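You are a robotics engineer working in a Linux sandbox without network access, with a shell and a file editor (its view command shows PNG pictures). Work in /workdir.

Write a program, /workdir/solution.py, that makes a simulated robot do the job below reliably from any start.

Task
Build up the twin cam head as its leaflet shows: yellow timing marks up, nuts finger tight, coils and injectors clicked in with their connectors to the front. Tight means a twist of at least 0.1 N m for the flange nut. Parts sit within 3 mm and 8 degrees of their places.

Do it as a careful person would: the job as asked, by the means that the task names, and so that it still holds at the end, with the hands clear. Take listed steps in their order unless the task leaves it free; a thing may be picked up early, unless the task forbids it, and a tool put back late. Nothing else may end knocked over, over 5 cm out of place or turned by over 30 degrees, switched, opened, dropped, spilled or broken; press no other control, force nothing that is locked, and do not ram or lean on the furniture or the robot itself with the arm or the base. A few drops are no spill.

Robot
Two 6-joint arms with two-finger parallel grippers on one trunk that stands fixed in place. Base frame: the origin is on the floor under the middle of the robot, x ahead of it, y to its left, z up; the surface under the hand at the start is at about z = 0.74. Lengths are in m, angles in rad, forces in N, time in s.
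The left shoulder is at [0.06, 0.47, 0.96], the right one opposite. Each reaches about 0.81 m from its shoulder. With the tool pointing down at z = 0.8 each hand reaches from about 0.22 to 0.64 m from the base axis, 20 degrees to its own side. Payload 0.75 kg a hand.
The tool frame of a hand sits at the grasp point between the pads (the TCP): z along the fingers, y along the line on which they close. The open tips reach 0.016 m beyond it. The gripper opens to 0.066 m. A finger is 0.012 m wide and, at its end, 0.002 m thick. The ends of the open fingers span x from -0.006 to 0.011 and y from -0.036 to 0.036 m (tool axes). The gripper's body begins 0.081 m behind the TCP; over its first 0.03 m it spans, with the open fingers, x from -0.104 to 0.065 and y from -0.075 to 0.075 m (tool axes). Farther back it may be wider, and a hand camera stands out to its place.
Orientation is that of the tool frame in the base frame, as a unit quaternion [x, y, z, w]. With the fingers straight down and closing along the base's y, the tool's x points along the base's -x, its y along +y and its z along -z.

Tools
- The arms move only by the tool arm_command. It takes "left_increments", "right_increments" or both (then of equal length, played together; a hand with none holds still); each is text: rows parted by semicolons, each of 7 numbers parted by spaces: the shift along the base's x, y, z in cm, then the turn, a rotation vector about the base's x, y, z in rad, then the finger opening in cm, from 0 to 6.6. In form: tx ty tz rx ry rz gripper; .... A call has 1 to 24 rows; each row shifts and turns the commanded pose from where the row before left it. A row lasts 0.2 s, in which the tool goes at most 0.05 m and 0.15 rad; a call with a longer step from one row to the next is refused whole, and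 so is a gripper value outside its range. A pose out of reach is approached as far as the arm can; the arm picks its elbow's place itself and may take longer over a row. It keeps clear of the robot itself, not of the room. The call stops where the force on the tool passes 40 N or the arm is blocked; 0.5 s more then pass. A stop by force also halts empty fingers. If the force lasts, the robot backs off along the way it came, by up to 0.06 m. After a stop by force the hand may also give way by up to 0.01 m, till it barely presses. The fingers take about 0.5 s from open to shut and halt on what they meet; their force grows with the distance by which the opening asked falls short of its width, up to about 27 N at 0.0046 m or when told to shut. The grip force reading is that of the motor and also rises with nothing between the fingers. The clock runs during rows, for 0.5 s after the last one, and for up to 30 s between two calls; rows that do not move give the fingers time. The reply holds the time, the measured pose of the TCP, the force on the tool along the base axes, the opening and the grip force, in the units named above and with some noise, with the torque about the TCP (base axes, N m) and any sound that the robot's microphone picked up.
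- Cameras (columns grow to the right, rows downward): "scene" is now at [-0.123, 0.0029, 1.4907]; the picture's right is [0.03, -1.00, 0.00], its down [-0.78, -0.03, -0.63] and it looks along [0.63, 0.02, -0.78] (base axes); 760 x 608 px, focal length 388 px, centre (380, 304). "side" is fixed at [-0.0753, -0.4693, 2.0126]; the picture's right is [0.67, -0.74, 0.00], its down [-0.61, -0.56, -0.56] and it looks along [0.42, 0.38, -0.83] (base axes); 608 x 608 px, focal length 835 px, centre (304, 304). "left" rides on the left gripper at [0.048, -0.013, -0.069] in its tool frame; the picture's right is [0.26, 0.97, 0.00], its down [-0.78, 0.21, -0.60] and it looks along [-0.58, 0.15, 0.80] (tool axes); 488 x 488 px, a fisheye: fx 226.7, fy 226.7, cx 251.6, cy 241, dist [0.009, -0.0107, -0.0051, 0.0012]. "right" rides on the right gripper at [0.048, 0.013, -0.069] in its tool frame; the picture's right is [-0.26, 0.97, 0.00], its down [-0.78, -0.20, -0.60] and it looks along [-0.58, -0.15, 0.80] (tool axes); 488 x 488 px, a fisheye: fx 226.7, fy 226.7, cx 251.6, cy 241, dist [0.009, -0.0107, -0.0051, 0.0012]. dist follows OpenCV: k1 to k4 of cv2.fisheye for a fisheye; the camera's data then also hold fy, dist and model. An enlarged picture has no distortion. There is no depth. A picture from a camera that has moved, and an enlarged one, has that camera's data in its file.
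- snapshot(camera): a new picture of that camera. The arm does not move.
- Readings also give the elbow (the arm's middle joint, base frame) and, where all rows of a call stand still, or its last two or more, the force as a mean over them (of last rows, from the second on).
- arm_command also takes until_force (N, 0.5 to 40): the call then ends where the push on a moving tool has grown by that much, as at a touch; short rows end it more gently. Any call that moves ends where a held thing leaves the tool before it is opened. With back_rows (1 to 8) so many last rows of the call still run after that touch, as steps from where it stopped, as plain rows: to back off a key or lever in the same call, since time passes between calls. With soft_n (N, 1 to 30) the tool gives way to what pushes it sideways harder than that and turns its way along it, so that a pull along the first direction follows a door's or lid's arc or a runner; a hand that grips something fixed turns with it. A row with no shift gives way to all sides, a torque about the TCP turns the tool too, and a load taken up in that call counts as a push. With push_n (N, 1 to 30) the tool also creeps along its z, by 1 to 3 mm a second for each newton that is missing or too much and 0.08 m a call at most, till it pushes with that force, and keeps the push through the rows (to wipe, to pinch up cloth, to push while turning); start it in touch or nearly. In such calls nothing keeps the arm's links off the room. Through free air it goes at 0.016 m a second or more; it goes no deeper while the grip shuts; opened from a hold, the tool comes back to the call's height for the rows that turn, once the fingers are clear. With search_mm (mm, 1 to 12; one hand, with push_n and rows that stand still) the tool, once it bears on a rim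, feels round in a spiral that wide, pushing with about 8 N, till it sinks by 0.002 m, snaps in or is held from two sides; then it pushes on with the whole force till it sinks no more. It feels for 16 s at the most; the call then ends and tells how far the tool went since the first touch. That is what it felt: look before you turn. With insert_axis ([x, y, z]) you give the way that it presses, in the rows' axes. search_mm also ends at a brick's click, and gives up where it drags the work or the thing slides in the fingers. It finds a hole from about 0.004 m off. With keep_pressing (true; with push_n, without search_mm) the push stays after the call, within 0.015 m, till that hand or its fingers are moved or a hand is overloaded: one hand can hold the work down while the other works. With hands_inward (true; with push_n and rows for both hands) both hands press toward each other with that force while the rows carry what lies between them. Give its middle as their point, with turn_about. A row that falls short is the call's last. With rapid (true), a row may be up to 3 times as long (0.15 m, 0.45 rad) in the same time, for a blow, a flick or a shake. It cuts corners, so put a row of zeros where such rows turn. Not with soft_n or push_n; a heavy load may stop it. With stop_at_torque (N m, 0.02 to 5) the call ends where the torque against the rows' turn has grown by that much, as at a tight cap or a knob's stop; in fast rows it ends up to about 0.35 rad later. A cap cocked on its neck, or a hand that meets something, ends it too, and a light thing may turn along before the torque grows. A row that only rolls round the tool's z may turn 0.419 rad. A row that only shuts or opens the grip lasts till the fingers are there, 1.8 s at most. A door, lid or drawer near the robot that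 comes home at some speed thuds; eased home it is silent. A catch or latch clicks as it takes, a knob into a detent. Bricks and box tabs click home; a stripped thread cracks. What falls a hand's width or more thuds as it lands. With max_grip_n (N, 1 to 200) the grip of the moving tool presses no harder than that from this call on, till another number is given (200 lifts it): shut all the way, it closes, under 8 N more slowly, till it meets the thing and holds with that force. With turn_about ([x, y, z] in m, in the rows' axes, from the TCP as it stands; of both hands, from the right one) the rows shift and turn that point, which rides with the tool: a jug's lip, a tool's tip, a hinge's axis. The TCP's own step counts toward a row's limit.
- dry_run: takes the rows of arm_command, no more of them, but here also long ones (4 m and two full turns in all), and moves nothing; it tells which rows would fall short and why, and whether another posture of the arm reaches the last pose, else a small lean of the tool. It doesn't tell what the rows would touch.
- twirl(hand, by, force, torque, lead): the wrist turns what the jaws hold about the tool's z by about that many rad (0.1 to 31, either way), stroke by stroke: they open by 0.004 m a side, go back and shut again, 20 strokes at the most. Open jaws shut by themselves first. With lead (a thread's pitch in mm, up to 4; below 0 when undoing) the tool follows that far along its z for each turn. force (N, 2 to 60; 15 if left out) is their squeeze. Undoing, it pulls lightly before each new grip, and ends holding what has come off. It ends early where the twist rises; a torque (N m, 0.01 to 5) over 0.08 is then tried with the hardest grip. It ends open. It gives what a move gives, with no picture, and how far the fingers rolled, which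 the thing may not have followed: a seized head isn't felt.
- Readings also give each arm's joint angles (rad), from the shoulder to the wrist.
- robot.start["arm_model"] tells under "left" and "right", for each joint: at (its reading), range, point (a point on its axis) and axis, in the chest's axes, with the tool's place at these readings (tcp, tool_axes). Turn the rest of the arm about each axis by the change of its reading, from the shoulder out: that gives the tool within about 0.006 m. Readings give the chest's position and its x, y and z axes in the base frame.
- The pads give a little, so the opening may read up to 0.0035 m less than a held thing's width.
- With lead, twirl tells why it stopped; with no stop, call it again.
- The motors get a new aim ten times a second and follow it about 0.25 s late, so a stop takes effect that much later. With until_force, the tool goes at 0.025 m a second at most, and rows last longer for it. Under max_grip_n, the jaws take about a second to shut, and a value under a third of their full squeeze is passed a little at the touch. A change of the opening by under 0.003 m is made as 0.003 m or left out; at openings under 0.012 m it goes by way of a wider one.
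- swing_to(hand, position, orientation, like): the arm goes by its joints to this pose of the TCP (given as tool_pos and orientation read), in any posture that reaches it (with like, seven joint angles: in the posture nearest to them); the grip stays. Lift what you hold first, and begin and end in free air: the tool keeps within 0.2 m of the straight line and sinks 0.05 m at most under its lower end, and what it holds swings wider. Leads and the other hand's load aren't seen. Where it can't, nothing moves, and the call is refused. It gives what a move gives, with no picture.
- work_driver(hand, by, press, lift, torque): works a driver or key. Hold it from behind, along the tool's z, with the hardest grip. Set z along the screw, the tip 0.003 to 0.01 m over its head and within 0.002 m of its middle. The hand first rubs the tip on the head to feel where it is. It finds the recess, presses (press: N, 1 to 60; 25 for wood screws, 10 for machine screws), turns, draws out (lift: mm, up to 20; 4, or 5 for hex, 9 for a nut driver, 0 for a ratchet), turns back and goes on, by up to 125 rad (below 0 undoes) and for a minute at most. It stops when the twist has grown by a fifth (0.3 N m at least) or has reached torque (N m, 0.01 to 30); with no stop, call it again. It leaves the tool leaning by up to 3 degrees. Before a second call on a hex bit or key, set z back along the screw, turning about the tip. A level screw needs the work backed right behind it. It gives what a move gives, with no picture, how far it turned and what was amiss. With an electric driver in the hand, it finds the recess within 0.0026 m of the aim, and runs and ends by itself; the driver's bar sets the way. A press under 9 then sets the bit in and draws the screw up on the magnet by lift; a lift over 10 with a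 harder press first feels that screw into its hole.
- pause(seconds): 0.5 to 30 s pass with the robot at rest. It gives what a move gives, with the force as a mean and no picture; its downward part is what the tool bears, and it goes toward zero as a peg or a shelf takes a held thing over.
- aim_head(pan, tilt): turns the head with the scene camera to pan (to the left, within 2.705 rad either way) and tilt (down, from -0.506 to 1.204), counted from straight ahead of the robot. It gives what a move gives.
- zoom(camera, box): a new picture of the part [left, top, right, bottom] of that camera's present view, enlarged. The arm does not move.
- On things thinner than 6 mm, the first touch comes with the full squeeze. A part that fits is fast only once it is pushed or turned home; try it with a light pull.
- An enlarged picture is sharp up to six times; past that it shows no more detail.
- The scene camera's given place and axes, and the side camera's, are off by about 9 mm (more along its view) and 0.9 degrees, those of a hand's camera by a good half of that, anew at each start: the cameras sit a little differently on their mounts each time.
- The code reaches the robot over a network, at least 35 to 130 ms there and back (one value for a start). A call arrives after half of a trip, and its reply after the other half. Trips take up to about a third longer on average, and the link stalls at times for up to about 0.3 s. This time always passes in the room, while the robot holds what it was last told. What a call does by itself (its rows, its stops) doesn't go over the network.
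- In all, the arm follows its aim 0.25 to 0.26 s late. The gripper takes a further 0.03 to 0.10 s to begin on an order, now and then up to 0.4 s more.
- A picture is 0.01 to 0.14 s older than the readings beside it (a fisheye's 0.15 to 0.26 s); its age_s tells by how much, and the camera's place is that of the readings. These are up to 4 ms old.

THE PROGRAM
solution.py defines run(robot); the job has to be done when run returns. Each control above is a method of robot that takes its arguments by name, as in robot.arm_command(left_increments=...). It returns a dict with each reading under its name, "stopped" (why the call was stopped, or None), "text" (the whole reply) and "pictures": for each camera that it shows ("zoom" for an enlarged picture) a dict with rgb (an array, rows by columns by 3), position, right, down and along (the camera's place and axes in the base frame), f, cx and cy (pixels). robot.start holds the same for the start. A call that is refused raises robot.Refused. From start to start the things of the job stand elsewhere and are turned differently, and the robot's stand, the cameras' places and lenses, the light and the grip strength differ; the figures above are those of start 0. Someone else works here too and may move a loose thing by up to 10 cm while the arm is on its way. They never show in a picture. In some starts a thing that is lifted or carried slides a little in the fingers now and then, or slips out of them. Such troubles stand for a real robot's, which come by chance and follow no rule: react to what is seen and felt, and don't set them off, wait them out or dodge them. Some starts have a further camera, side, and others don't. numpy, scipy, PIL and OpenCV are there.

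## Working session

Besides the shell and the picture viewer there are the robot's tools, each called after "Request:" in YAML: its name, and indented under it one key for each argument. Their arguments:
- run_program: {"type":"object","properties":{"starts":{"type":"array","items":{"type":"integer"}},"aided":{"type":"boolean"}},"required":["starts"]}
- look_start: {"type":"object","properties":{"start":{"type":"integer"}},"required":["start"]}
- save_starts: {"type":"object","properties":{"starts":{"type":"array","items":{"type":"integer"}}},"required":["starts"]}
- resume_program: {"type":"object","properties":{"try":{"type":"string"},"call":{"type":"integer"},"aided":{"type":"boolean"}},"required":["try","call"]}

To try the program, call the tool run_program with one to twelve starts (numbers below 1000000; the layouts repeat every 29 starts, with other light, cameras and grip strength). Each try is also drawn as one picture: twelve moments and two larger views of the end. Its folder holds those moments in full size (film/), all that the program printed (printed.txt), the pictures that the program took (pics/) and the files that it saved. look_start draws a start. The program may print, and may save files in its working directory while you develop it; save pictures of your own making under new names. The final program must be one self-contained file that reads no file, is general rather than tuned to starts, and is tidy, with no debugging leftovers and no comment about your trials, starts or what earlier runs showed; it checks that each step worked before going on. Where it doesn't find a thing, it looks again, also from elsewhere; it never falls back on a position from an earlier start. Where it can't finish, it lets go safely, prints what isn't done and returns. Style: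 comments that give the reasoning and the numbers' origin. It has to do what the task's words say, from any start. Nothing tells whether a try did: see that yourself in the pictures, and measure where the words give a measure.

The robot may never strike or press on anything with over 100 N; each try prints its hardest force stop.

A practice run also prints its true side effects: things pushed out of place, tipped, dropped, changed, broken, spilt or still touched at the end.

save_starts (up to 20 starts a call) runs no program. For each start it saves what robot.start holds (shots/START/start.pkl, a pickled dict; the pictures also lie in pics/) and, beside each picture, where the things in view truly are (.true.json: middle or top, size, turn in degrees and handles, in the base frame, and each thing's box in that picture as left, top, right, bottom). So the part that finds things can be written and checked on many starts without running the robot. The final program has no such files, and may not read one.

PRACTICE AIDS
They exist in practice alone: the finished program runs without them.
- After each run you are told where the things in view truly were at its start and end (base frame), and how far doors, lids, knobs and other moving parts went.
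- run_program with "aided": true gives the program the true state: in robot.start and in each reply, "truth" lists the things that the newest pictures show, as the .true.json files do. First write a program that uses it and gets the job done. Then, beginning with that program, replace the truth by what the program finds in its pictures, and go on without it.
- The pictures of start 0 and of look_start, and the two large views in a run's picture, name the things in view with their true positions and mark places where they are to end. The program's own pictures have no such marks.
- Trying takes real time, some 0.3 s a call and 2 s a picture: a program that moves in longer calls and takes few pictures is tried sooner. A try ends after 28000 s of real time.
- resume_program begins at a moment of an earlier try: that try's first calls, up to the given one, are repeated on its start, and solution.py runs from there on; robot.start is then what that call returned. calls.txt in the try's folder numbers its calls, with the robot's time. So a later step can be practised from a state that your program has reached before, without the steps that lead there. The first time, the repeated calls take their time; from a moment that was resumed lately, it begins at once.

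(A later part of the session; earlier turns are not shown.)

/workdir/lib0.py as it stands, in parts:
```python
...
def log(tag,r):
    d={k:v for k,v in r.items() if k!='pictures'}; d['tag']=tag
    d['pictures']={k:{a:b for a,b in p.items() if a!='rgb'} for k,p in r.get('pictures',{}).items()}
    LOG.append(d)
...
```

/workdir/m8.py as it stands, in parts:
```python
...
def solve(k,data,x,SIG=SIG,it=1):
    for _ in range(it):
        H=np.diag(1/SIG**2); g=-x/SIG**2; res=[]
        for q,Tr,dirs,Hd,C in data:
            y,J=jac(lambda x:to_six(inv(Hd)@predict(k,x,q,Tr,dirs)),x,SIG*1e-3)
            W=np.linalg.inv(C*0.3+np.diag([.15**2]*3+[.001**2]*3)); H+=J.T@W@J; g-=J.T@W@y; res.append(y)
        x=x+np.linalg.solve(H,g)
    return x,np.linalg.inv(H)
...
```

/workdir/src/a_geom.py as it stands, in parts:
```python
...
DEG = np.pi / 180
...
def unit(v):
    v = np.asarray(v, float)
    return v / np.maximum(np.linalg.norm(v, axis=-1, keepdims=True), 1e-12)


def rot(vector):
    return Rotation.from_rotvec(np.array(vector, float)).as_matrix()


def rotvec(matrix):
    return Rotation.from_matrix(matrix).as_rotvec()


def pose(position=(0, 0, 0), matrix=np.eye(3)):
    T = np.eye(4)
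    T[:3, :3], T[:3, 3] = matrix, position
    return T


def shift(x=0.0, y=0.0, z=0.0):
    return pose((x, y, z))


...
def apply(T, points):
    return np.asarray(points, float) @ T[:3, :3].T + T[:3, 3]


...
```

```bash
cd /workdir && cat m4.py m5.py m6.py m8.py; cat solution.py | tail -60
```

```text
from dev import *
def logpics(run):
    L=pickle.load(open(run+'/log.pkl','rb')); files=[f for f in sorted(glob.glob(run+'/pics/*.png')) if not os.path.basename(f).startswith('000')]
    out=[]; k=0
    for i,r in enumerate(L):
        if r['tag'].startswith(('snap','zoom')): r['file']=files[k]; k+=1
    return L
def toolpose(r,side): return pose(np.array(r[side+'_tool_pos'])*1000,Rotation.from_quat(r[side+'_orientation']).as_matrix())
if __name__=='__main__':
  MM={}
  for s in (0,1,2):
    L=logpics('runs/005_start%d'%s)
    for side in ('left','right'):
        Ms=[]; last=None
        for r in L:
            if r['tag']=='move': last=r
            if r['tag']=='snap '+side: Ms.append(to_six(inv(toolpose(last,side))@picpose(r['pictures'][side])))
        m=np.median(Ms,0); print(s,side,m[:3],m[3:].round(4).tolist(),np.std(Ms,0)); MM[side]=from_six(m)
  print([k for k in L[3]],L[3]['text'])
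  vs=[(w,n) for w,n in ((66,18),(40,22),(20,25))]
  def T(sign,pts):
    obs=[]
    for (w,n),q in zip(vs,pts):
        v=View(loadpic('runs/005_start0/pics/%03d_zoom.png'%n),Body('c',shift(0,-sign*w/2,0)@MM['left'])); obs.append((v,np.array(q)*0.7625))
    print(sign,*tri(obs))
  T(-1,[(165,160),(239,178),(294,190)]); T(-1,[(163,210),(233,225)]); T(1,[(510,241),(447,227),(397,215)]); T(1,[(488,281),(429,268),(382,258)]); T(-1,[(120,238),(205,257)]); T(1,[(534,324),(465,310),(409,298)])
  print([r['left_gripper_width'] for r in L if r['tag']=='move'][:16])
from pm import *
from m4 import logpics,toolpose
import pm
for k in list(p): del p[k]
def finger(sign):
    def make():
        s=Shape(2); L=38
        w=p('tipw',5); t=p('tipt',1.5)
        def ring(d): return A([(w+p('a',12)*d/L,sign*p('i1',3)*d/L,-d),(w+p('a2',12)*d/L,sign*(t+p('c',16)*d/L),-d),(-w-p('b',6)*d/L,sign*(t+p('c',16)*d/L),-d),(-w-p('b',6)*d/L,sign*p('i2',3)*d/L,-d)])
        a,b=ring(0),ring(L)
        for k in (0,1,3): s.line(a[k],b[k])
        s.line(a[0],a[3])
        ap=A((p('apx',-1.5),sign*p('apy',2),p('apz',-16.5)))
        s.line(ap,A((p('w1x',8),sign*p('w1y',3),-L))); s.line(ap,A((p('w2x',-5),sign*p('w2y',3),-L)))
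        return s.done()
    return make
FM={1:finger(1),-1:finger(-1)}
views=[];bodies=[];free={};hands=[]
for st in (0,1,2):
    L=logpics('runs/005_start%d'%st)
    for side in ('left','right'):
        M={'left':from_six([47.1-5,-13.1-.8,-69.9-10.2,-0.5435,-0.4194,1.264]),'right':from_six([48.8-5,12.7,-68.8-12,-0.4475,-0.583,1.759])}[side]
        zs=[r for r in L if r['tag']=='zoom '+side]
        cam=Body('cam',M); hands.append((st,side,cam,zs))
def one(st,side,cam,zs):
    out=[]
    for r,w in zip(zs,(66,40,20)):
        v=View(loadpic(r['file']),cam); out.append((v,[mk('f',shift(0,sg*w/2,0),FM[sg]) for sg in (-1,1)]))
    return out
class Multi(Body): pass
# each view gets its own copy of the fingers far away from the others
allv=[];allb=[];k=0
for st,side,cam,zs in hands:
    vb=one(st,side,cam,zs)
    v,b=vb[0]
    ms=[shift(x,y,z) for x in np.arange(-9,9.1,1) for y in np.arange(-9,9.1,1) for z in np.arange(-10,10.1,2)]
    sc_=sum(sweep(v,b,ms,3) for v,b in vb); m=ms[np.argmax(sc_)]; cam.T=inv(m)@cam.T
    print(st,side,m[:3,3],sc_.max())
pickle.dump([(st,side,cam.T) for st,side,cam,zs in hands],open('tmp/mounts.pkl','wb'))
pairs=[x for h in hands for x in one(*h)]
import pm
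orig=pm.Edges
own={v:b for v,b in pairs}
class E2(orig):
    def __init__(s,v,b,o):
        if b in own[v]: orig.__init__(s,v,b,[])
        else: s.rows=[]
pm.Edges=E2
free={cam:[3,3,3,.005,.005,.005] for st,side,cam,zs in hands}
r=fit_dims([v for v,b in pairs],[x for v,b in pairs for x in b],free,doubts=(14,12,10,8,6,4,3,2,2,1.5,1,1),sig=4)
print(' '.join('%s=%.2f(%.2f)'%(n,*v) for n,v in r.items()))
for st,side,cam,zs in hands: print(st,side,to_six(cam.T)[:3],to_six(cam.T)[3:].round(4).tolist())
save([draw(v,b,scale=1) for v,b in pairs[:6]+pairs[9:12]],cols=3)
from dev import *
from m4 import logpics,toolpose
import time
def world():
    W=[Body('head',shift(595,125,740),head_shape()),Body('tray',shift(553,403,740),tray_shape()),Body('stand',shift(657,403,740),stand_shape()),Body('cradle',shift(651,-185,740),cradle_shape())]
    t=tappet_shape(); W+=[Body('tappet',shift(x,y,742.8),t) for x in (525,581) for y in (325,377,429,481)]
    c=camshaft_shape(); W+=[Body('cam',shift(x,-185,773.4),c) for x in (619,683)]
    W+=[Body('inj',shift(657,y,806.4),injector_shape()) for y in (485,439)]+[Body('coil',shift(657,y,849.2),coil_shape()) for y in (385,325)]
    return W
MOUNT={(0,'left'):[42.2,-13.86,-81.17,-0.5395,-0.4197,1.2706],(0,'right'):[38.7,9.89,-83.36,-0.4377,-0.5802,1.7666],(1,'left'):[43.52,-16.76,-91.79,-0.5583,-0.42,1.2518],(1,'right'):[43.38,10.11,-87.05,-0.4585,-0.5813,1.7686],(2,'left'):[33.58,-8.85,-80.36,-0.5463,-0.4141,1.262],(2,'right'):[44.36,13.5,-82.84,-0.448,-0.5774,1.7639]}
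if __name__=='__main__':
  W=world(); out={}; ims=[]
  for st in (0,1,2):
    L=logpics('runs/005_start%d'%st)
    for side in ('left','right'):
        M=from_six(np.array(MOUNT[st,side])); hand=Body('hand',np.eye(4)); cam=Body('cam',M,parent=hand)
        fing=[Body('f',shift(0,s*33,0),finger_shape(s),hand) for s in (-1,1)]
        E=np.eye(4); rows=[]
        for r in L:
            if r['tag']=='move': last=r
            if r['tag']=='snap '+side and last[side+'_gripper_width']>0.06:
                t0=time.time()
                pic=loadpic(r['file']); C=picpose(pic); v=View(pic,cam)
                hand.T=C@E@inv(M)
                square_up(v,W,hand,7*DEG,fing,pixels=2.5)
                f=Fit([v],W,{hand:[10,10,10,.05,.05,.05]},fing,doubts=(8,6,5,4,3,2,1.5,1,1))
                q=f.quality()
                if q>0.45: E=inv(C)@cam.world
                rows.append(dict(q=q,n=f.votes()[1],C=C,hand=hand.T.copy(),r=last,sd=np.sqrt(np.diag(f.covariance[hand]))))
                if st==0 and len(rows) in (1,3,14): ims.append(draw(v,W,fit=f,scale=1.3))
        out[st,side]=rows
        print(st,side,'q',np.round([r['q'] for r in rows],2).tolist(),'t',time.time()-t0)
  pickle.dump(out,open('tmp/cal.pkl','wb')); save(ims,cols=3)
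from dev import *
from m4 import logpics,toolpose
from m6 import world,MOUNT
J6=[0,1,3,4,5,6]
class Kin:
    def __init__(s,start,side):
        m=start['arm_model'][side]; chest=np.array([0,0,960.])
        s.at=np.array(m['at'])[J6]; s.pt=np.array(m['point'])[J6]*1000+chest; s.ax=unit(np.array(m['axis'])[J6])
        u,_,vt=np.linalg.svd(np.array(m['tool_axes']).T); s.T0=pose(np.array(m['tcp'])*1000+chest,u@vt)
    def chain(s,q):
        T=np.eye(4); pts=[];axs=[]
        for j in range(6):
            pts.append(apply(T,s.pt[j])); axs.append(T[:3,:3]@s.ax[j])
            R=rot(s.ax[j]*(q[j]-s.at[j])); T=T@pose(s.pt[j]-R@s.pt[j],R)
        return T@s.T0,np.array(pts),np.array(axs)
    def torque(s,q):
        T,p,a=s.chain(q); ms=[((p[1]+p[2])/2,0.8,1),((p[2]+p[4])/2,0.9,2),(apply(T,(-15,0,-120)),0.7,5)]
        return np.array([sum(m*a[j]@np.cross(c-p[j],-Z)*9.81e-3 for c,m,k in ms if k>=j) for j in range(6)])
def predict(k,x,q,Tread,dirs):
    tau=k.torque(q)
    dq=x[:6]+x[18:24]*tau+x[24:30]*dirs+x[30:36]*np.sin(q)+x[36:42]*np.cos(q)+x[42:48]*np.tanh(tau/np.array([1,.3,.3,.1,.1,.05]))
    return shift(550,0,850)@from_six(x[6:12])@shift(-550,0,-850)@k.chain(q+dq)[0]@inv(k.chain(q)[0])@Tread@shift(5.5,0,15.5)@from_six(x[12:18])
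SIG=np.r_[[.01,.02,.03,.05,.05,.05],[3,3,3,.003,.003,.003],[5,5,5,.02,.02,.02],[0,.003,.003,.01,.01,.01],[.002]*6,[.005]*12,[.003]*6]+1e-7
def jac(f,x,eps):
    y=f(x); return y,np.array([(f(x+eps[i]*np.eye(len(x))[i])-y)/eps[i] for i in range(len(x))]).T
def solve(k,data,x,SIG=SIG,it=1):
    for _ in range(it):
        H=np.diag(1/SIG**2); g=-x/SIG**2; res=[]
        for q,Tr,dirs,Hd,C in data:
            y,J=jac(lambda x:to_six(inv(Hd)@predict(k,x,q,Tr,dirs)),x,SIG*1e-3)
            W=np.linalg.inv(C*0.3+np.diag([.15**2]*3+[.001**2]*3)); H+=J.T@W@J; g-=J.T@W@y; res.append(y)
        x=x+np.linalg.solve(H,g)
    return x,np.linalg.inv(H)
if __name__=='__main__':
  W=world(); out={}
  for st in (0,1,2):
    L=logpics('runs/005_start%d'%st)
    for side in ('left','right'):
        k=Kin(L[0],side); M=from_six(np.array(MOUNT[st,side])); hand=Body('hand',np.eye(4)); cam=Body('cam',M,parent=hand)
        fing=[Body('f',shift(0,s*33,0),finger_shape(s),hand) for s in (-1,1)]
        N0=inv(toolpose(L[0],side))@picpose(L[0]['pictures'][side])
        x=np.zeros(len(SIG)); P=np.diag(SIG**2); data=[]; qs=[]; qprev=k.at; dirs=np.zeros(6); fk=[]
        for r in L:
            if r['tag']=='move':
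                last=r; q=np.array(r[side+'_joint angles'])[J6]; dirs=np.clip(dirs+(q-qprev)/0.003,-1,1); qprev=q
                fk.append(to_six(inv(k.chain(q)[0])@toolpose(r,side)))
            if r['tag']=='snap '+side and last[side+'_gripper_width']>0.06:
                pic=loadpic(r['file']); Tr=picpose(pic)@inv(N0); v=View(pic,cam)
                H0=predict(k,x,q,Tr,dirs); y,J=jac(lambda x:to_six(inv(H0)@predict(k,x,q,Tr,dirs)),x,SIG*1e-3)
                C=J@P@J.T; hand.T=H0; best=None
                rng=np.random.default_rng(0)
                for blur,sc,n in ((5,1,3000),(3,.4,1500),(2,.15,800)):
                    ds=rng.multivariate_normal(np.zeros(6),C*sc**2,n); ds[0]=0
                    Hs=[hand.T@from_six(d) for d in ds]; s=sweep(v,W,[hand.T@inv(h) for h in Hs],blur,fing); hand.T=Hs[np.argmax(s)]
                f=Fit([v],W,{hand:[10,10,10,.05,.05,.05]},fing,doubts=(5,4,3,2,1.5,1,1)); qs.append(f.quality())
                if f.quality()>0.6:
                    data.append((q,Tr,dirs,hand.T.copy(),f.covariance[hand]))
                    S=C+f.covariance[hand]+np.diag([.3**2]*3+[.002**2]*3); K=P@J.T@np.linalg.inv(S); x=x+K@to_six(inv(H0)@hand.T); P=P-K@J@P
        print(st,side,np.round(qs,2).tolist(),'fk',np.std(fk,0)); out[st,side]=(k.__dict__,data)
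  pickle.dump(out,open('tmp/cal2.pkl','wb'))
        r=r or s.last
        return np.array(r[s.side+'_tool_pos']),Rot.from_quat(r[s.side+'_orientation']).as_matrix()
    def rows(s,rows,**kw):
        txt=';'.join(' '.join('%.5f'%x for x in w) for w in rows)
        s.last=s.r.arm_command(**{s.side+'_increments':txt},**kw); log('move',s.last); return s.last
    def go(s,p=None,R=None,g=None,step=0.04,hold=0,**kw):
        p=s.p if p is None else np.array(p,float); R=s.R if R is None else R
        if g is not None: s.g=g
        dp=p-s.p; dr=Rot.from_matrix(R@s.R.T).as_rotvec()
        n=int(max(1,np.ceil(np.linalg.norm(dp)/step),np.ceil(np.linalg.norm(dr)/0.14)))
        rows=[list(dp*100/n)+list(dr/n)+[s.g]]*n+[[0]*6+[s.g]]*hold
        for i in range(0,len(rows),24): r=s.rows(rows[i:i+24],**kw)
        s.p,s.R=p,R
        return r
    def show(s,tag=''):
        p,R=s.read()
        print(tag,s.side,'t',s.last['t'],'err mm',(p-s.p)*1000,'rot deg',np.degrees(Rot.from_matrix(R@s.R.T).as_rotvec()).round(2),'F',s.last[s.side+'_force'],'q',s.last[s.side+'_joint angles'],s.last['stopped'])
def proj(c,P):
    d=np.array(P)-c['position']; z=d@c['along']; x=d@c['right']; y=d@c['down']
    if c.get('model')=='fisheye':
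        r=np.hypot(x,y); th=np.arctan2(r,z); k=c['dist']; td=th*(1+k[0]*th**2+k[1]*th**4+k[2]*th**6+k[3]*th**8)
        return np.array([c['cx']+c['f']*td*x/r,c['cy']+c['f']*td*y/r])
    return np.array([c['cx']+c['f']*x/z,c['cy']+c['f']*y/z])
def zoomat(robot,cam,c,P,k=6,tag=''):
    h,w=c['rgb'].shape[:2]; u,v=proj(c,P); a,b=w/k/2,h/k/2
    u=min(max(u,a),w-a); v=min(max(v,b),h-b)
    r=robot.zoom(camera=cam,box=[u-a,v-b,u+a,v+b]); log('zoom '+cam+' '+tag,r); return r
def snap(robot,cam):
    r=robot.snapshot(camera=cam); log('snap '+cam,r); return r['pictures'][cam]
def run(robot):
    L=Arm(robot,'left'); Rr=Arm(robot,'right'); log('start',robot.start)
    robot.aim_head(pan=0.12,tilt=0.75)
    Rr.go([0.36,-0.35,0.92],ori(20,0))
    for g in (6.6,4.0,2.0):
        Rr.go(g=g,hold=4); c=snap(robot,'right'); r=robot.zoom(camera='right',box=[130,130,370,370]); log('zoom right',r)
    Rr.go([0.25,-0.5,1.05],g=6.6)
    L.go([0.33,0.3,0.92],ori(-20,0))
    for g in (6.6,4.0,2.0):
        L.go(g=g,hold=4); c=snap(robot,'left'); r=robot.zoom(camera='left',box=[130,130,370,370]); log('zoom left',r)
    L.go([0.45,0.25,0.95],ori(-20,20),g=6.6)
    c=snap(robot,'scene'); zoomat(robot,'scene',c,[0.59,0.12,0.82],k=5)
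    rng=np.random.default_rng(1)
    for i in range(26):
        P=np.array([rng.uniform(0.48,0.64),rng.uniform(0.05,0.42),rng.uniform(0.925,0.95)])
        az=np.degrees(np.arctan2(P[1]-0.47,P[0]-0.06)); d=np.hypot(P[1]-0.47,P[0]-0.06)
        tilt=rng.uniform(max(5,np.degrees(np.arcsin(max(0,d-0.54)/0.2))),55)
        R=ori(az+rng.uniform(-22,22),tilt)
        L.go(P,R,hold=2); snap(robot,'left')
        if i<3:
            for d in ([3,0,0],[3,0,0],[-6,0,0],[-6,0,0],[0,6,0],[0,-6,0],[0,-6,0],[0,0,8]):
                L.go(L.p+np.array(d)*0.001,hold=2); snap(robot,'left')
    L.go([0.3,0.5,1.05],ori(0,0))
    Rr.go([0.45,-0.2,0.95],ori(20,20))
    for i in range(16):
        P=np.array([rng.uniform(0.42,0.62),rng.uniform(-0.25,0.0),rng.uniform(0.9,0.93)])
        if P[1]>-0.1: P[2]=0.94
        az=np.degrees(np.arctan2(P[1]+0.47,P[0]-0.06)); d=np.hypot(P[1]+0.47,P[0]-0.06)
        tilt=rng.uniform(max(0,np.degrees(np.arcsin(max(0,d-0.55)/0.2))),max(45,np.degrees(np.arcsin(max(0,d-0.55)/0.2))))
        Rr.go(P,ori(az+rng.uniform(-15,15),tilt),hold=2); snap(robot,'right')
    pickle.dump(LOG,open('log.pkl','wb'))
```

View /workdir/start0/pics/000_scene.png

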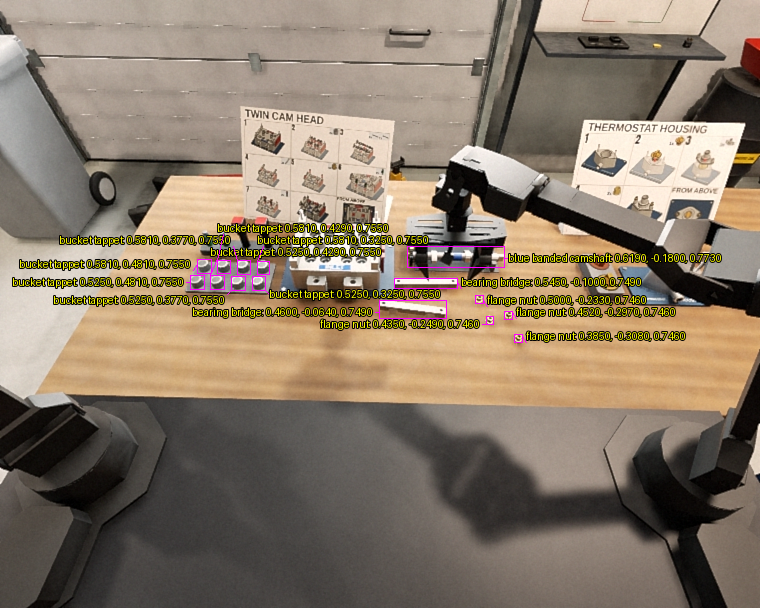

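View /workdir/start0/pics/000_side.png

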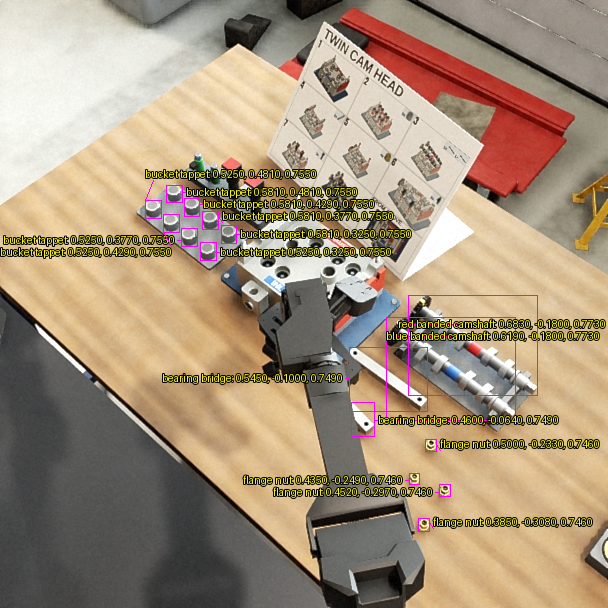

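```bash
cd /workdir && python3 -c "
import pickle,json
d=pickle.load(open('shots/0/start.pkl','rb'))
for k,v in d.items():
    if k not in('pictures',): print(k,str(v)[:1500])
"; ls shots/0 shots/0/pics; head -c 2500 shots/0/pics/000_scene.true.json; ls runs/005_start0 runs/005_start0/pics | head -40
```

```text
stopped None
text t: 0.0
left_tool_pos: [0.2709, 0.7635, 1.0389]
left_orientation: [-0.002, 1.0, -0.003, -0.003]
left_force: [0.1, 0.0, -0.7]
left_ft_torque: [0.03, 0.04, -0.01]
left_gripper_width: 0.066
left_grip_force: 0.1
left_joint angles: [-0.946, 0.014, 0.0, 1.625, -0.003, 1.511, -0.942]
left_elbow: [0.0969, 0.5219, 1.259]
right_tool_pos: [0.337, -0.1022, 1.0093]
right_orientation: [-0.003, 1.0, -0.01, -0.008]
right_force: [-0.5, -0.1, 0.0]
right_ft_torque: [0.0, 0.0, -0.01]
right_gripper_width: 0.066
right_grip_force: 0.0
right_joint angles: [0.925, 0.377, 0.0, 1.22, 0.002, 1.569, 0.918]
right_elbow: [0.1599, -0.338, 1.217]
chest position: [0.0001, 0.0, 0.9601]
chest axes: [[1.0, 0.0, 0.0], [0.0, 1.0, 0.0], [0.0, 0.0, 1.0]]
head pan, tilt: [0.035, 0.892]
t 0.0
left_tool_pos [0.2709, 0.7635, 1.0389]
left_orientation [-0.002, 1.0, -0.003, -0.003]
left_force [0.1, 0.0, -0.7]
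left_ft_torque [0.03, 0.04, -0.01]
left_gripper_width 0.066
left_grip_force 0.1
left_joint angles [-0.946, 0.014, 0.0, 1.625, -0.003, 1.511, -0.942]
left_elbow [0.0969, 0.5219, 1.259]
right_tool_pos [0.337, -0.1022, 1.0093]
right_orientation [-0.003, 1.0, -0.01, -0.008]
right_force [-0.5, -0.1, 0.0]
right_ft_torque [0.0, 0.0, -0.01]
right_gripper_width 0.066
right_grip_force 0.0
right_joint angles [0.925, 0.377, 0.0, 1.22, 0.002, 1.569, 0.918]
right_elbow [0.1599, -0.338, 1.217]
chest position [0.0001, 0.0, 0.9601]
chest axes [[1.0, 0.0, 0.0], [0.0, 1.0, 0.0], [0.0, 0.0, 1.0]]
head pan, tilt [0.035, 0.892]
arm_model {'left': {'at': [-0.94579, 0.01414, 0.0, 1.62455, -0.00297, 1.51111, -0.94318], 'range': [[-3.05433, 3.05433], [-1.81514, 1.22173], [0.0, 0.0], [0.03491, 3.10669], [-3.05433, 3.05433], [-1.8326, 2.19911], [-3.05433, 3.05433]], 'point': [[0.06, 0.47, -0.0481], [0.06, 0.47, 0.0], [0.06, 0.47, 0.0], [0.0973, 0.5217, 0.2991], [0.2141, 0.6836, 0.2855], [0.2725, 0.7645, 0.2787], [0.2717, 0.7639, 0.174]], 'axis': [[0.0, 0.0, -1.0], [-0.811, 0.5851, 0.0], [0.0, 0.0, 0.0], [-0.811, 0.5851, 0.0], [-0.5838, -0.8091, 0.068], [-0.8108, 0.5853, 0.0029], [0.0073, 0.0051, 1.0]], 'slides': [False, False, False, False, False, False, False], 'tcp': [0.2711, 0.7634, 0.079], 'tool_axes': [[-1.0, -0.0032, 0.0065], [-0.0032, 1.0, -0.0051], [-0.0065, -0.0051, -1.0]]}, 'right': {'at': [0.92468, 0.37664, 0.0, 1.22068, 0.0014, 1.56975, 0.91787], 'range': [[-3.05433, 3.05433], [-1.81514, 1.22173], [0.0, 0.0], [0.03491, 3.10669], [-3.05433, 3.05433], [-1.8326, 2.19911], [-3.05433, 3.05433]], 'point': [[0.06, -0.47, -0.048], [0.06, -0.47, 0.0], [0.06, -0.47, 0.0], [0.1598, -0.3377, 0.2571], [0.2801, -0.1781, 0.2518], [0.3403, -0.0982, 0.2491], [0.3386, -0.1003, 0.1444]], 'axis': [[0.0, 0.0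, 1.0], [-0.7985, 0.6021, 0.0], [0.0, 0.0, 0.0], [-0.7985, 0.6021, 0.0], [0.6018, 0.7982, -0.0265], [-0.7984, 0.6021, 0.0014], [-0.0164, -0.0195, -0.9997]], 'slides': [False, False, False, False, False, False, False], 'tcp': [0.3371, -0.1021, 0.0494], 'tool_axes': [[-0.9999, -0.0059, 0.0158], [-0.0062, 0.9998, -0.0194], 
shots/0:
pics
start.pkl

shots/0/pics:
000_left.json
000_left.png
000_left.true.json
000_right.json
000_right.png
000_right.true.json
000_scene.json
000_scene.png
000_scene.true.json
000_side.json
000_side.png
000_side.true.json
{"time_s": 0.0, "things": [{"name": "bucket tappet", "centre": [0.525, 0.325, 0.755], "size": [0.027, 0.027, 0.024], "yaw": -90.0, "tilt": 0, "foot_top_z": [0.743, 0.767], "box": [252, 276, 265, 290]}, {"name": "bucket tappet", "centre": [0.525, 0.377, 0.755], "size": [0.027, 0.027, 0.024], "yaw": -90.0, "tilt": 0, "foot_top_z": [0.743, 0.767], "box": [231, 276, 245, 290]}, {"name": "bucket tappet", "centre": [0.525, 0.429, 0.755], "size": [0.027, 0.027, 0.024], "yaw": -90.0, "tilt": 0, "foot_top_z": [0.743, 0.767], "box": [210, 275, 224, 289]}, {"name": "bucket tappet", "centre": [0.525, 0.481, 0.755], "size": [0.027, 0.027, 0.024], "yaw": -90.0, "tilt": 0, "foot_top_z": [0.743, 0.767], "box": [190, 275, 204, 289]}, {"name": "bucket tappet", "centre": [0.581, 0.325, 0.755], "size": [0.027, 0.027, 0.024], "yaw": -90.0, "tilt": 0, "foot_top_z": [0.743, 0.767], "box": [257, 261, 269, 274]}, {"name": "bucket tappet", "centre": [0.581, 0.377, 0.755], "size": [0.027, 0.027, 0.024], "yaw": -90.0, "tilt": 0, "foot_top_z": [0.743, 0.767], "box": [237, 260, 250, 274]}, {"name": "bucket tappet", "centre": [0.581, 0.429, 0.755], "size": [0.027, 0.027, 0.024], "yaw": -90.0, "tilt": 0, "foot_top_z": [0.743, 0.767], "box": [217, 260, 230, 273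]}, {"name": "bucket tappet", "centre": [0.581, 0.481, 0.755], "size": [0.027, 0.027, 0.024], "yaw": -90.0, "tilt": 0, "foot_top_z": [0.743, 0.767], "box": [197, 259, 211, 273]}, {"name": "blue banded camshaft", "centre": [0.619, -0.18, 0.773], "size": [0.254, 0.057, 0.057], "yaw": -90.0, "tilt": 0, "foot_top_z": [0.745, 0.802], "box": [407, 246, 504, 267]}, {"name": "red banded camshaft", "centre": [0.683, -0.18, 0.773], "size": [0.254, 0.057, 0.057], "yaw": -90.0, "tilt": 0, "foot_top_z": [0.745, 0.802]}, {"name": "bearing bridge", "centre": [0.46, -0.064, 0.749], "size": [0.018, 0.16, 0.018], "yaw": -8.0, "tilt": 0, "foot_top_z": [0.74, 0.758], "box": [379, 300, 446, 318]}, {"name": "bearing bridge", "centre": [0.545, -0.1, 0.749], "size": [0.018, 0.16, 0.018], "yaw": 2.0, "tilt": 0, "foot_top_z": [0.74, 0.758], "box": [394, 278, 457, 288]}, {"name": "flange nut", "centre": [0.435, -0.249, 0.746], "size": [0.017, 0.017, 0.013], "yaw": -79.0, "tilt": 0, "foot_top_z": [0.74, 0.753], "box": [486, 316, 493, 324]}, {"name": "flange nut", "centre": [0.452, -0.297, 0.746], "size": [0.017, 0.017, 0.013], "yaw": -50.0, "tilt": 0, "foot_top_z": [0.74, 0.753], "box": [504, 311, 512, 319]}, {"name": "flange nut", "centre": [0.5, -0.233, 0.74runs/005_start0:
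calls.txt
film
film.png
log.pkl
pics
printed.txt
solution.py

runs/005_start0/pics:
000_left.json
000_left.png
000_right.json
000_right.png
000_scene.json
000_scene.png
000_side.json
000_side.png
004_right.json
004_right.png
005_zoom.json
005_zoom.png
008_right.json
008_right.png
009_zoom.json
009_zoom.png
011_right.json
011_right.png
012_zoom.json
012_zoom.png
017_left.json
017_left.png
018_zoom.json
018_zoom.png
021_left.json
021_left.png
022_zoom.json
022_zoom.png
024_left.json
024_left.png
```

```bash
cd /workdir && head -c 1500 runs/005_start0/calls.txt; echo; python3 -c "
import pickle
L=pickle.load(open('runs/005_start0/log.pkl','rb'))
print(L[1]['text']); print(L[1].keys()); print(L[4]['text'])
"
```

```text
1 1.2 s aim_head
2 3.2 s arm_command
3 4.8 s arm_command
4 5.0 s snapshot
5 5.1 s zoom
6 6.9 s arm_command
7 7.0 s snapshot
8 7.1 s zoom
9 9.0 s arm_command
10 9.1 s snapshot
11 9.2 s zoom
12 11.0 s arm_command
13 14.2 s arm_command
14 15.9 s arm_command
15 16.0 s snapshot
16 16.1 s zoom
17 18.0 s arm_command
18 18.1 s snapshot
19 18.2 s zoom
20 20.0 s arm_command
21 20.1 s snapshot
22 20.3 s zoom
23 21.7 s arm_command
24 21.8 s snapshot
25 21.9 s zoom
26 24.5 s arm_command
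27 24.6 s snapshot
28 26.0 s arm_command
29 26.1 s snapshot
30 27.3 s arm_command
31 27.4 s snapshot
32 28.6 s arm_command
33 28.8 s snapshot
34 30.0 s arm_command
35 30.1 s snapshot
36 31.4 s arm_command
37 31.5 s snapshot
38 32.7 s arm_command
39 32.8 s snapshot
40 34.0 s arm_command
41 34.2 s snapshot
42 35.4 s arm_command
43 35.5 s snapshot
44 37.5 s arm_command
45 37.7 s snapshot
46 38.9 s arm_command
47 39.0 s snapshot
48 40.3 s arm_command
49 40.4 s snapshot
50 41.6 s arm_command
51 41.7 s snapshot
52 43.0 s arm_command
53 43.1 s snapshot
54 44.3 s arm_command
55 44.5 s snapshot
56 45.7 s arm_command
57 45.8 s snapshot
58 47.0 s arm_command
59 47.1 s snapshot
60 48.4 s arm_command
61 48.5 s snapshot
62 50.1 s arm_command
63 50.2 s snapshot
64 51.4 s arm_command
65 51.7 s snapshot
66 52.9 s arm_command
67 53.0 s snapshot
68 54.2 s arm_command
69 54.4 s snapshot
70 55.6 s arm_command
71 55.7 s snapshot
72 56.9 s arm_command
73 57.0 s snapshot
74 58.3 s arm_command
75 58.4 s snapshot
76 59.6 s arm_comm
t: 3.2
left_tool_pos: [0.2704, 0.7637, 1.0389]
left_orientation: [-0.002, 1.0, -0.002, -0.004]
left_force: [-1.5, -0.7, -1.2]
left_ft_torque: [0.02, -0.09, -0.03]
left_gripper_width: 0.066
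left_grip_force: 0.0
left_joint angles: [-0.946, 0.014, 0.0, 1.625, -0.005, 1.511, -0.942]
left_elbow: [0.0969, 0.5219, 1.259]
right_tool_pos: [0.3605, -0.3487, 0.9253]
right_orientation: [-0.174, 0.985, 0.008, -0.004]
right_force: [5.6, 2.8, -0.1]
right_ft_torque: [-0.05, 0.02, -0.06]
right_gripper_width: 0.066
right_grip_force: 0.1
right_joint angles: [0.374, -0.007, 0.0, 2.047, 0.019, 1.108, 0.016]
right_elbow: [0.1128, -0.4489, 1.2601]
right joints allow a turn about the tool's z of: [2.967, -2.967]
chest position: [0.0001, 0.0, 0.9601]
chest axes: [[1.0, 0.0, 0.0], [0.0, 1.0, 0.0], [0.0, 0.0, 1.0]]
head pan, tilt: [0.119, 0.749]
dict_keys(['stopped', 'text', 't', 'left_tool_pos', 'left_orientation', 'left_force', 'left_ft_torque', 'left_gripper_width', 'left_grip_force', 'left_joint angles', 'left_elbow', 'right_tool_pos', 'right_orientation', 'right_force', 'right_ft_torque', 'right_gripper_width', 'right_grip_force', 'right_joint angles', 'right_elbow', "right joints allow a turn about the tool's z of", 'chest position', 'chest axes', 'head pan, tilt', 'tag', 'pictures'])
1.61 times; it has an f, cx and cy of its own
```

```bash
cd /workdir && cat > src/d_kin.py <<'EOF'


# ---------------------------------------------------------------- kinematics

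JOINTS = [0, 1, 3, 4, 5, 6]     # the readings list seven joints, of which this arm has six
DOWN = np.diag([-1.0, 1.0, -1.0])


def aim(azimuth, tilt=0.0):
    """Fingers closing level, tipped from straight down towards the azimuth."""
    return rot(azimuth * Z) @ rot(-tilt * Y) @ DOWN


class Kinematics:
    def __init__(self, model, chest):
        self.at = np.array(model["at"])[JOINTS]
        self.low, self.high = np.array(model["range"])[JOINTS].T
        self.points = apply(chest, np.array(model["point"])[JOINTS] * 1000)
        self.axes = unit(np.array(model["axis"])[JOINTS]) @ chest[:3, :3].T
        self.crosses = np.array([np.cross(axis, np.eye(3)).T for axis in self.axes])
        self.tool = chest @ pose(np.array(model["tcp"]) * 1000, squared(np.array(model["tool_axes"]).T))
        self.shoulder = self.points[1]

    def chain(self, q):
        """The tool's pose at these joint angles, and a point on each joint's axis and its direction."""
        T, points, axes = np.eye(4), [], []
        for point, axis, K, angle in zip(self.points, self.axes, self.crosses, q - self.at):
            points.append(apply(T, point))
            axes.append(T[:3, :3] @ axis)
            R = np.eye(3) + np.sin(angle) * K + (1 - np.cos(angle)) * K @ K
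            T = T @ pose(point - R @ point, R)
        return T @ self.tool, np.array(points), np.array(axes)

    def forward(self, q):
        return self.chain(q)[0]

    def jacobian(self, q):
        T, points, axes = self.chain(q)
        return T, np.hstack([np.cross(axes, T[:3, 3] - points), axes]).T

    def inverse(self, goal, q):
        """Joint angles near q that reach the goal, or None."""
        q, weight = np.array(q, float), np.array([1, 1, 1, 200, 200, 200.0])
        for _ in range(60):
            T, J = self.jacobian(q)
            miss, J = weight * difference(goal, T), J * weight[:, None]
            if np.abs(miss).max() < 0.005:
                return q if np.all((q > self.low) & (q < self.high)) else None
            step = np.linalg.solve(J.T @ J + np.eye(6) * (0.01 + np.linalg.norm(miss)), J.T @ miss)
            q += step / max(1, np.abs(step).max() / 0.4)
        return None
EOF
cat >> src/a_geom.py <<'EOF'


def squared(matrix):
    """The rotation nearest to a matrix of rounded numbers."""
    u, _, vt = np.linalg.svd(matrix)
    return u @ vt


def difference(A, B):
    """The shift and the turn, in the room's axes, that take pose B to pose A."""
    return np.r_[A[:3, 3] - B[:3, 3], rotvec(A[:3, :3] @ B[:3, :3].T)]


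def moved(T, by):
    return pose(T[:3, 3] + by[:3], rot(by[3:]) @ T[:3, :3])
EOF
cat > logwrap.py <<'EOF'


# ---- development only
import pickle, time, traceback
np.set_printoptions(precision=2, suppress=True, linewidth=200)
LOG=[]
class Logged:
    def __init__(s,robot): s._r=robot; s.start=robot.start; s.Refused=robot.Refused; s.n=0; s.add('start',{},robot.start)
    def add(s,name,kw,r):
        d={k:v for k,v in r.items() if k not in('pictures',)}; d['call']=name; d['kw']=kw; d['n']=s.n
        d['pictures']={k:{a:b for a,b in p.items() if a!='rgb'} for k,p in r.get('pictures',{}).items()}
        LOG.append(d)
    def __getattr__(s,name):
        f=getattr(s._r,name)
        def call(**kw):
            r=f(**kw); s.n+=1; s.add(name,kw,r); return r
        return call
def note(**kw): LOG[-1].setdefault('notes',{}).update(kw)
def run(robot):
    try: experiment(Logged(robot))
    except Exception: print(traceback.format_exc())
    finally: pickle.dump(LOG,open('log.pkl','wb'))
EOF
mkdir -p exp && cat > exp/e1.py <<'EOF'
def experiment(robot):
    side='left'; K=Kinematics(robot.start['arm_model'][side],shift(0,0,960))
    def rd(r): return pose(np.array(r[side+'_tool_pos'])*1000,Rotation.from_quat(r[side+'_orientation']).as_matrix())
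    T=pose((480,350,980),aim(-20*DEG,30*DEG))
    r=robot.swing_to(hand=side,position=list(T[:3,3]/1000),orientation=list(Rotation.from_matrix(T[:3,:3]).as_quat()))
    print(r['text'])
    q=K.inverse(T,np.array(r[side+'_joint angles'])[JOINTS]); note(qc=q.copy())
    def go(q2,hold=2):
        nonlocal T,q
        G=K.forward(q2); d=difference(G,T); n=int(max(1,np.ceil(np.linalg.norm(d[:3])/30),np.ceil(np.linalg.norm(d[3:])/0.1)))
        row=' '.join('%.5f'%x for x in np.r_[d[:3]/10/n,d[3:]/n,6.6])
        r=robot.arm_command(**{side+'_increments':';'.join([row]*n+['0 0 0 0 0 0 6.6']*hold)})
        T,q=G,q2; note(qc=q.copy()); return r
    rng=np.random.default_rng(0)
    for j,st in enumerate((.004,.003,.003,.008,.005,.008)):
        for s in [1]*6+[-1]*12+[1]*6:
            go(q+s*st*np.eye(6)[j],hold=1)
    for i in range(40):
        P=np.array([rng.uniform(330,660),rng.uniform(30,450),rng.uniform(930,990)])
        az=np.arctan2(P[1]-470,P[0]-60); d=np.hypot(P[1]-470,P[0]-60)
        tilt=rng.uniform(max(0,np.arcsin(min(.85,max(0,d-560)/200))),58*DEG if d>520 else 25*DEG)
        q2=K.inverse(pose(P,aim(az+rng.uniform(-25,25)*DEG,tilt)),q)
        if q2 is None or q2[2]<0.3 or q2[4]<0.3: continue
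        go(q2,hold=0); robot.pause(seconds=1); note(qc=q.copy())
        for k in range(3): go(q+rng.normal(size=6)*np.array([.01,.008,.008,.02,.015,.02]))
    robot.pause(seconds=10); note(qc=q.copy())
EOF
cat > mk.sh <<'EOF'
#!/bin/bash
# mk.sh exp/eN.py : sources up to y_, the experiment and the logging wrapper
cd /workdir; cat src/[a-y]_*.py "$@" logwrap.py > solution.py; python3 -m py_compile solution.py
EOF
chmod +x mk.sh; ./mk.sh exp/e1.py
```

```text
(no output)
```

Request:
run_program:
  starts: [0,1]

```text
start 0: the program ran to its end; ended at 445 s after 336 calls; force stops 0; side effects: none; picture: runs/006_start0/film.png
truly, at the start (base frame, m): bucket tappet middle [0.525, 0.325, 0.755], turned -90.0 degrees; bucket tappet middle [0.525, 0.377, 0.755], turned -90.0 degrees; bucket tappet middle [0.525, 0.429, 0.755], turned -90.0 degrees; bucket tappet middle [0.525, 0.481, 0.755], turned -90.0 degrees; bucket tappet middle [0.581, 0.325, 0.755], turned -90.0 degrees; bucket tappet middle [0.581, 0.377, 0.755], turned -90.0 degrees; bucket tappet middle [0.581, 0.429, 0.755], turned -90.0 degrees; bucket tappet middle [0.581, 0.481, 0.755], turned -90.0 degrees; blue banded camshaft middle [0.619, -0.18, 0.773], turned -90.0 degrees; red banded camshaft middle [0.683, -0.18, 0.773], turned -90.0 degrees; bearing bridge middle [0.46, -0.064, 0.749], turned -8.0 degrees; bearing bridge middle [0.545, -0.1, 0.749], turned 2.0 degrees; flange nut middle [0.435, -0.249, 0.746], turned -79.0 degrees; flange nut middle [0.452, -0.297, 0.746], turned -50.0 degrees; flange nut middle [0.5, -0.233, 0.746], turned -56.0 degrees; flange nut middle [0.385, -0.308, 0.746], turned -127.0 degrees
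truly, at the end (base frame, m): bucket tappet middle [0.525, 0.325, 0.755], turned -90.0 degrees; bucket tappet middle [0.525, 0.377, 0.755], turned -90.0 degrees; bucket tappet middle [0.525, 0.429, 0.755], turned -90.0 degrees; bucket tappet middle [0.525, 0.481, 0.755], turned -90.0 degrees; bucket tappet middle [0.581, 0.325, 0.755], turned -90.0 degrees; bucket tappet middle [0.581, 0.377, 0.755], turned -90.0 degrees; bucket tappet middle [0.581, 0.429, 0.755], turned -90.0 degrees; bucket tappet middle [0.581, 0.481, 0.755], turned -90.0 degrees; blue banded camshaft middle [0.619, -0.18, 0.773], turned -90.0 degrees; red banded camshaft middle [0.683, -0.18, 0.773], turned -90.0 degrees; bearing bridge middle [0.46, -0.064, 0.749], turned -8.0 degrees; bearing bridge middle [0.545, -0.1, 0.749], turned 2.0 degrees; flange nut middle [0.435, -0.249, 0.746], turned -79.0 degrees; flange nut middle [0.452, -0.297, 0.746], turned -50.0 degrees; flange nut middle [0.5, -0.233, 0.746], turned -56.0 degrees; flange nut middle [0.385, -0.308, 0.746], turned -127.0 degrees
t: 2.2
left_tool_pos: [0.4795, 0.3516, 0.9681]
left_orientation: [0.168, 0.955, -0.045, 0.24]
left_force: [7.3, -1.7, -0.3]
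left_ft_torque: [0.04, 0.11, 0.04]
left_gripper_width: 0.066
left_grip_force: 0.0
left_joint angles: [0.253, 0.017, 0.0, 1.946, 0.077, 0.689, -0.145]
left_elbow: [0.1227, 0.4539, 1.259]
right_tool_pos: [0.337, -0.1023, 1.0093]
right_orientation: [-0.003, 1.0, -0.01, -0.008]
right_force: [-0.7, -1.2, -0.6]
right_ft_torque: [0.07, 0.03, 0.0]
right_gripper_width: 0.066
right_grip_force: 0.1
right_joint angles: [0.925, 0.377, 0.0, 1.22, 0.002, 1.569, 0.918]
right_elbow: [0.1599, -0.338, 1.217]
chest position: [0.0001, 0.0, 0.9601]
chest axes: [[1.0, 0.0, 0.0], [0.0, 1.0, 0.0], [0.0, 0.0, 1.0]]
head pan, tilt: [0.035, 0.892]

start 1: the program ran to its end; ended at 433 s after 336 calls; force stops 0; side effects: none; picture: runs/006_start1/film.png
truly, at the start (base frame, m): bucket tappet middle [0.525, 0.325, 0.755], turned -90.0 degrees; bucket tappet middle [0.525, 0.377, 0.755], turned -90.0 degrees; bucket tappet middle [0.525, 0.429, 0.755], turned -90.0 degrees; bucket tappet middle [0.525, 0.481, 0.755], turned -90.0 degrees; bucket tappet middle [0.581, 0.325, 0.755], turned -90.0 degrees; bucket tappet middle [0.581, 0.377, 0.755], turned -90.0 degrees; bucket tappet middle [0.581, 0.429, 0.755], turned -90.0 degrees; bucket tappet middle [0.581, 0.481, 0.755], turned -90.0 degrees; blue banded camshaft middle [0.619, -0.18, 0.773], turned -90.0 degrees; red banded camshaft middle [0.683, -0.18, 0.773], turned -90.0 degrees; bearing bridge middle [0.557, -0.137, 0.749], turned 0.0 degrees; bearing bridge middle [0.431, -0.155, 0.749], turned -35.0 degrees; flange nut middle [0.543, -0.244, 0.746], turned -82.0 degrees; flange nut middle [0.621, -0.342, 0.746], turned -93.0 degrees; flange nut middle [0.541, -0.296, 0.746], turned -99.0 degrees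; flange nut middle [0.37, -0.285, 0.746], turned -67.0 degrees
truly, at the end (base frame, m): bucket tappet middle [0.525, 0.325, 0.755], turned -90.0 degrees; bucket tappet middle [0.525, 0.377, 0.755], turned -90.0 degrees; bucket tappet middle [0.525, 0.429, 0.755], turned -90.0 degrees; bucket tappet middle [0.525, 0.481, 0.755], turned -90.0 degrees; bucket tappet middle [0.581, 0.325, 0.755], turned -90.0 degrees; bucket tappet middle [0.581, 0.377, 0.755], turned -90.0 degrees; bucket tappet middle [0.581, 0.429, 0.755], turned -90.0 degrees; bucket tappet middle [0.581, 0.481, 0.755], turned -90.0 degrees; blue banded camshaft middle [0.619, -0.18, 0.773], turned -90.0 degrees; red banded camshaft middle [0.683, -0.18, 0.773], turned -90.0 degrees; bearing bridge middle [0.557, -0.137, 0.749], turned 0.0 degrees; bearing bridge middle [0.431, -0.155, 0.749], turned -35.0 degrees; flange nut middle [0.543, -0.244, 0.746], turned -82.0 degrees; flange nut middle [0.621, -0.342, 0.746], turned -93.0 degrees; flange nut middle [0.541, -0.296, 0.746], turned -99.0 degrees; flange nut middle [0.37, -0.285, 0.746], turned -67.0 degrees
t: 1.8
left_tool_pos: [0.4786, 0.3487, 0.969]
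left_orientation: [0.169, 0.955, -0.044, 0.239]
left_force: [6.5, -2.1, -0.5]
left_ft_torque: [0.03, 0.09, 0.03]
left_gripper_width: 0.0659
left_grip_force: 0.1
left_joint angles: [0.262, 0.017, 0.0, 1.943, 0.068, 0.696, -0.129]
left_elbow: [0.1221, 0.453, 1.2589]
right_tool_pos: [0.2806, -0.0668, 1.0425]
right_orientation: [-0.003, 1.0, -0.011, -0.006]
right_force: [1.9, 1.7, -0.1]
right_ft_torque: [0.04, 0.02, 0.03]
right_gripper_width: 0.0659
right_grip_force: 0.1
right_joint angles: [1.07, 0.375, 0.0, 1.112, 0.002, 1.679, 1.065]
right_elbow: [0.14, -0.325, 1.2169]
chest position: [-0.0001, 0.0, 0.96]
chest axes: [[1.0, 0.0, 0.0], [0.0, 1.0, 0.0], [0.0, 0.0, 1.0]]
head pan, tilt: [0.209, 0.967]
```

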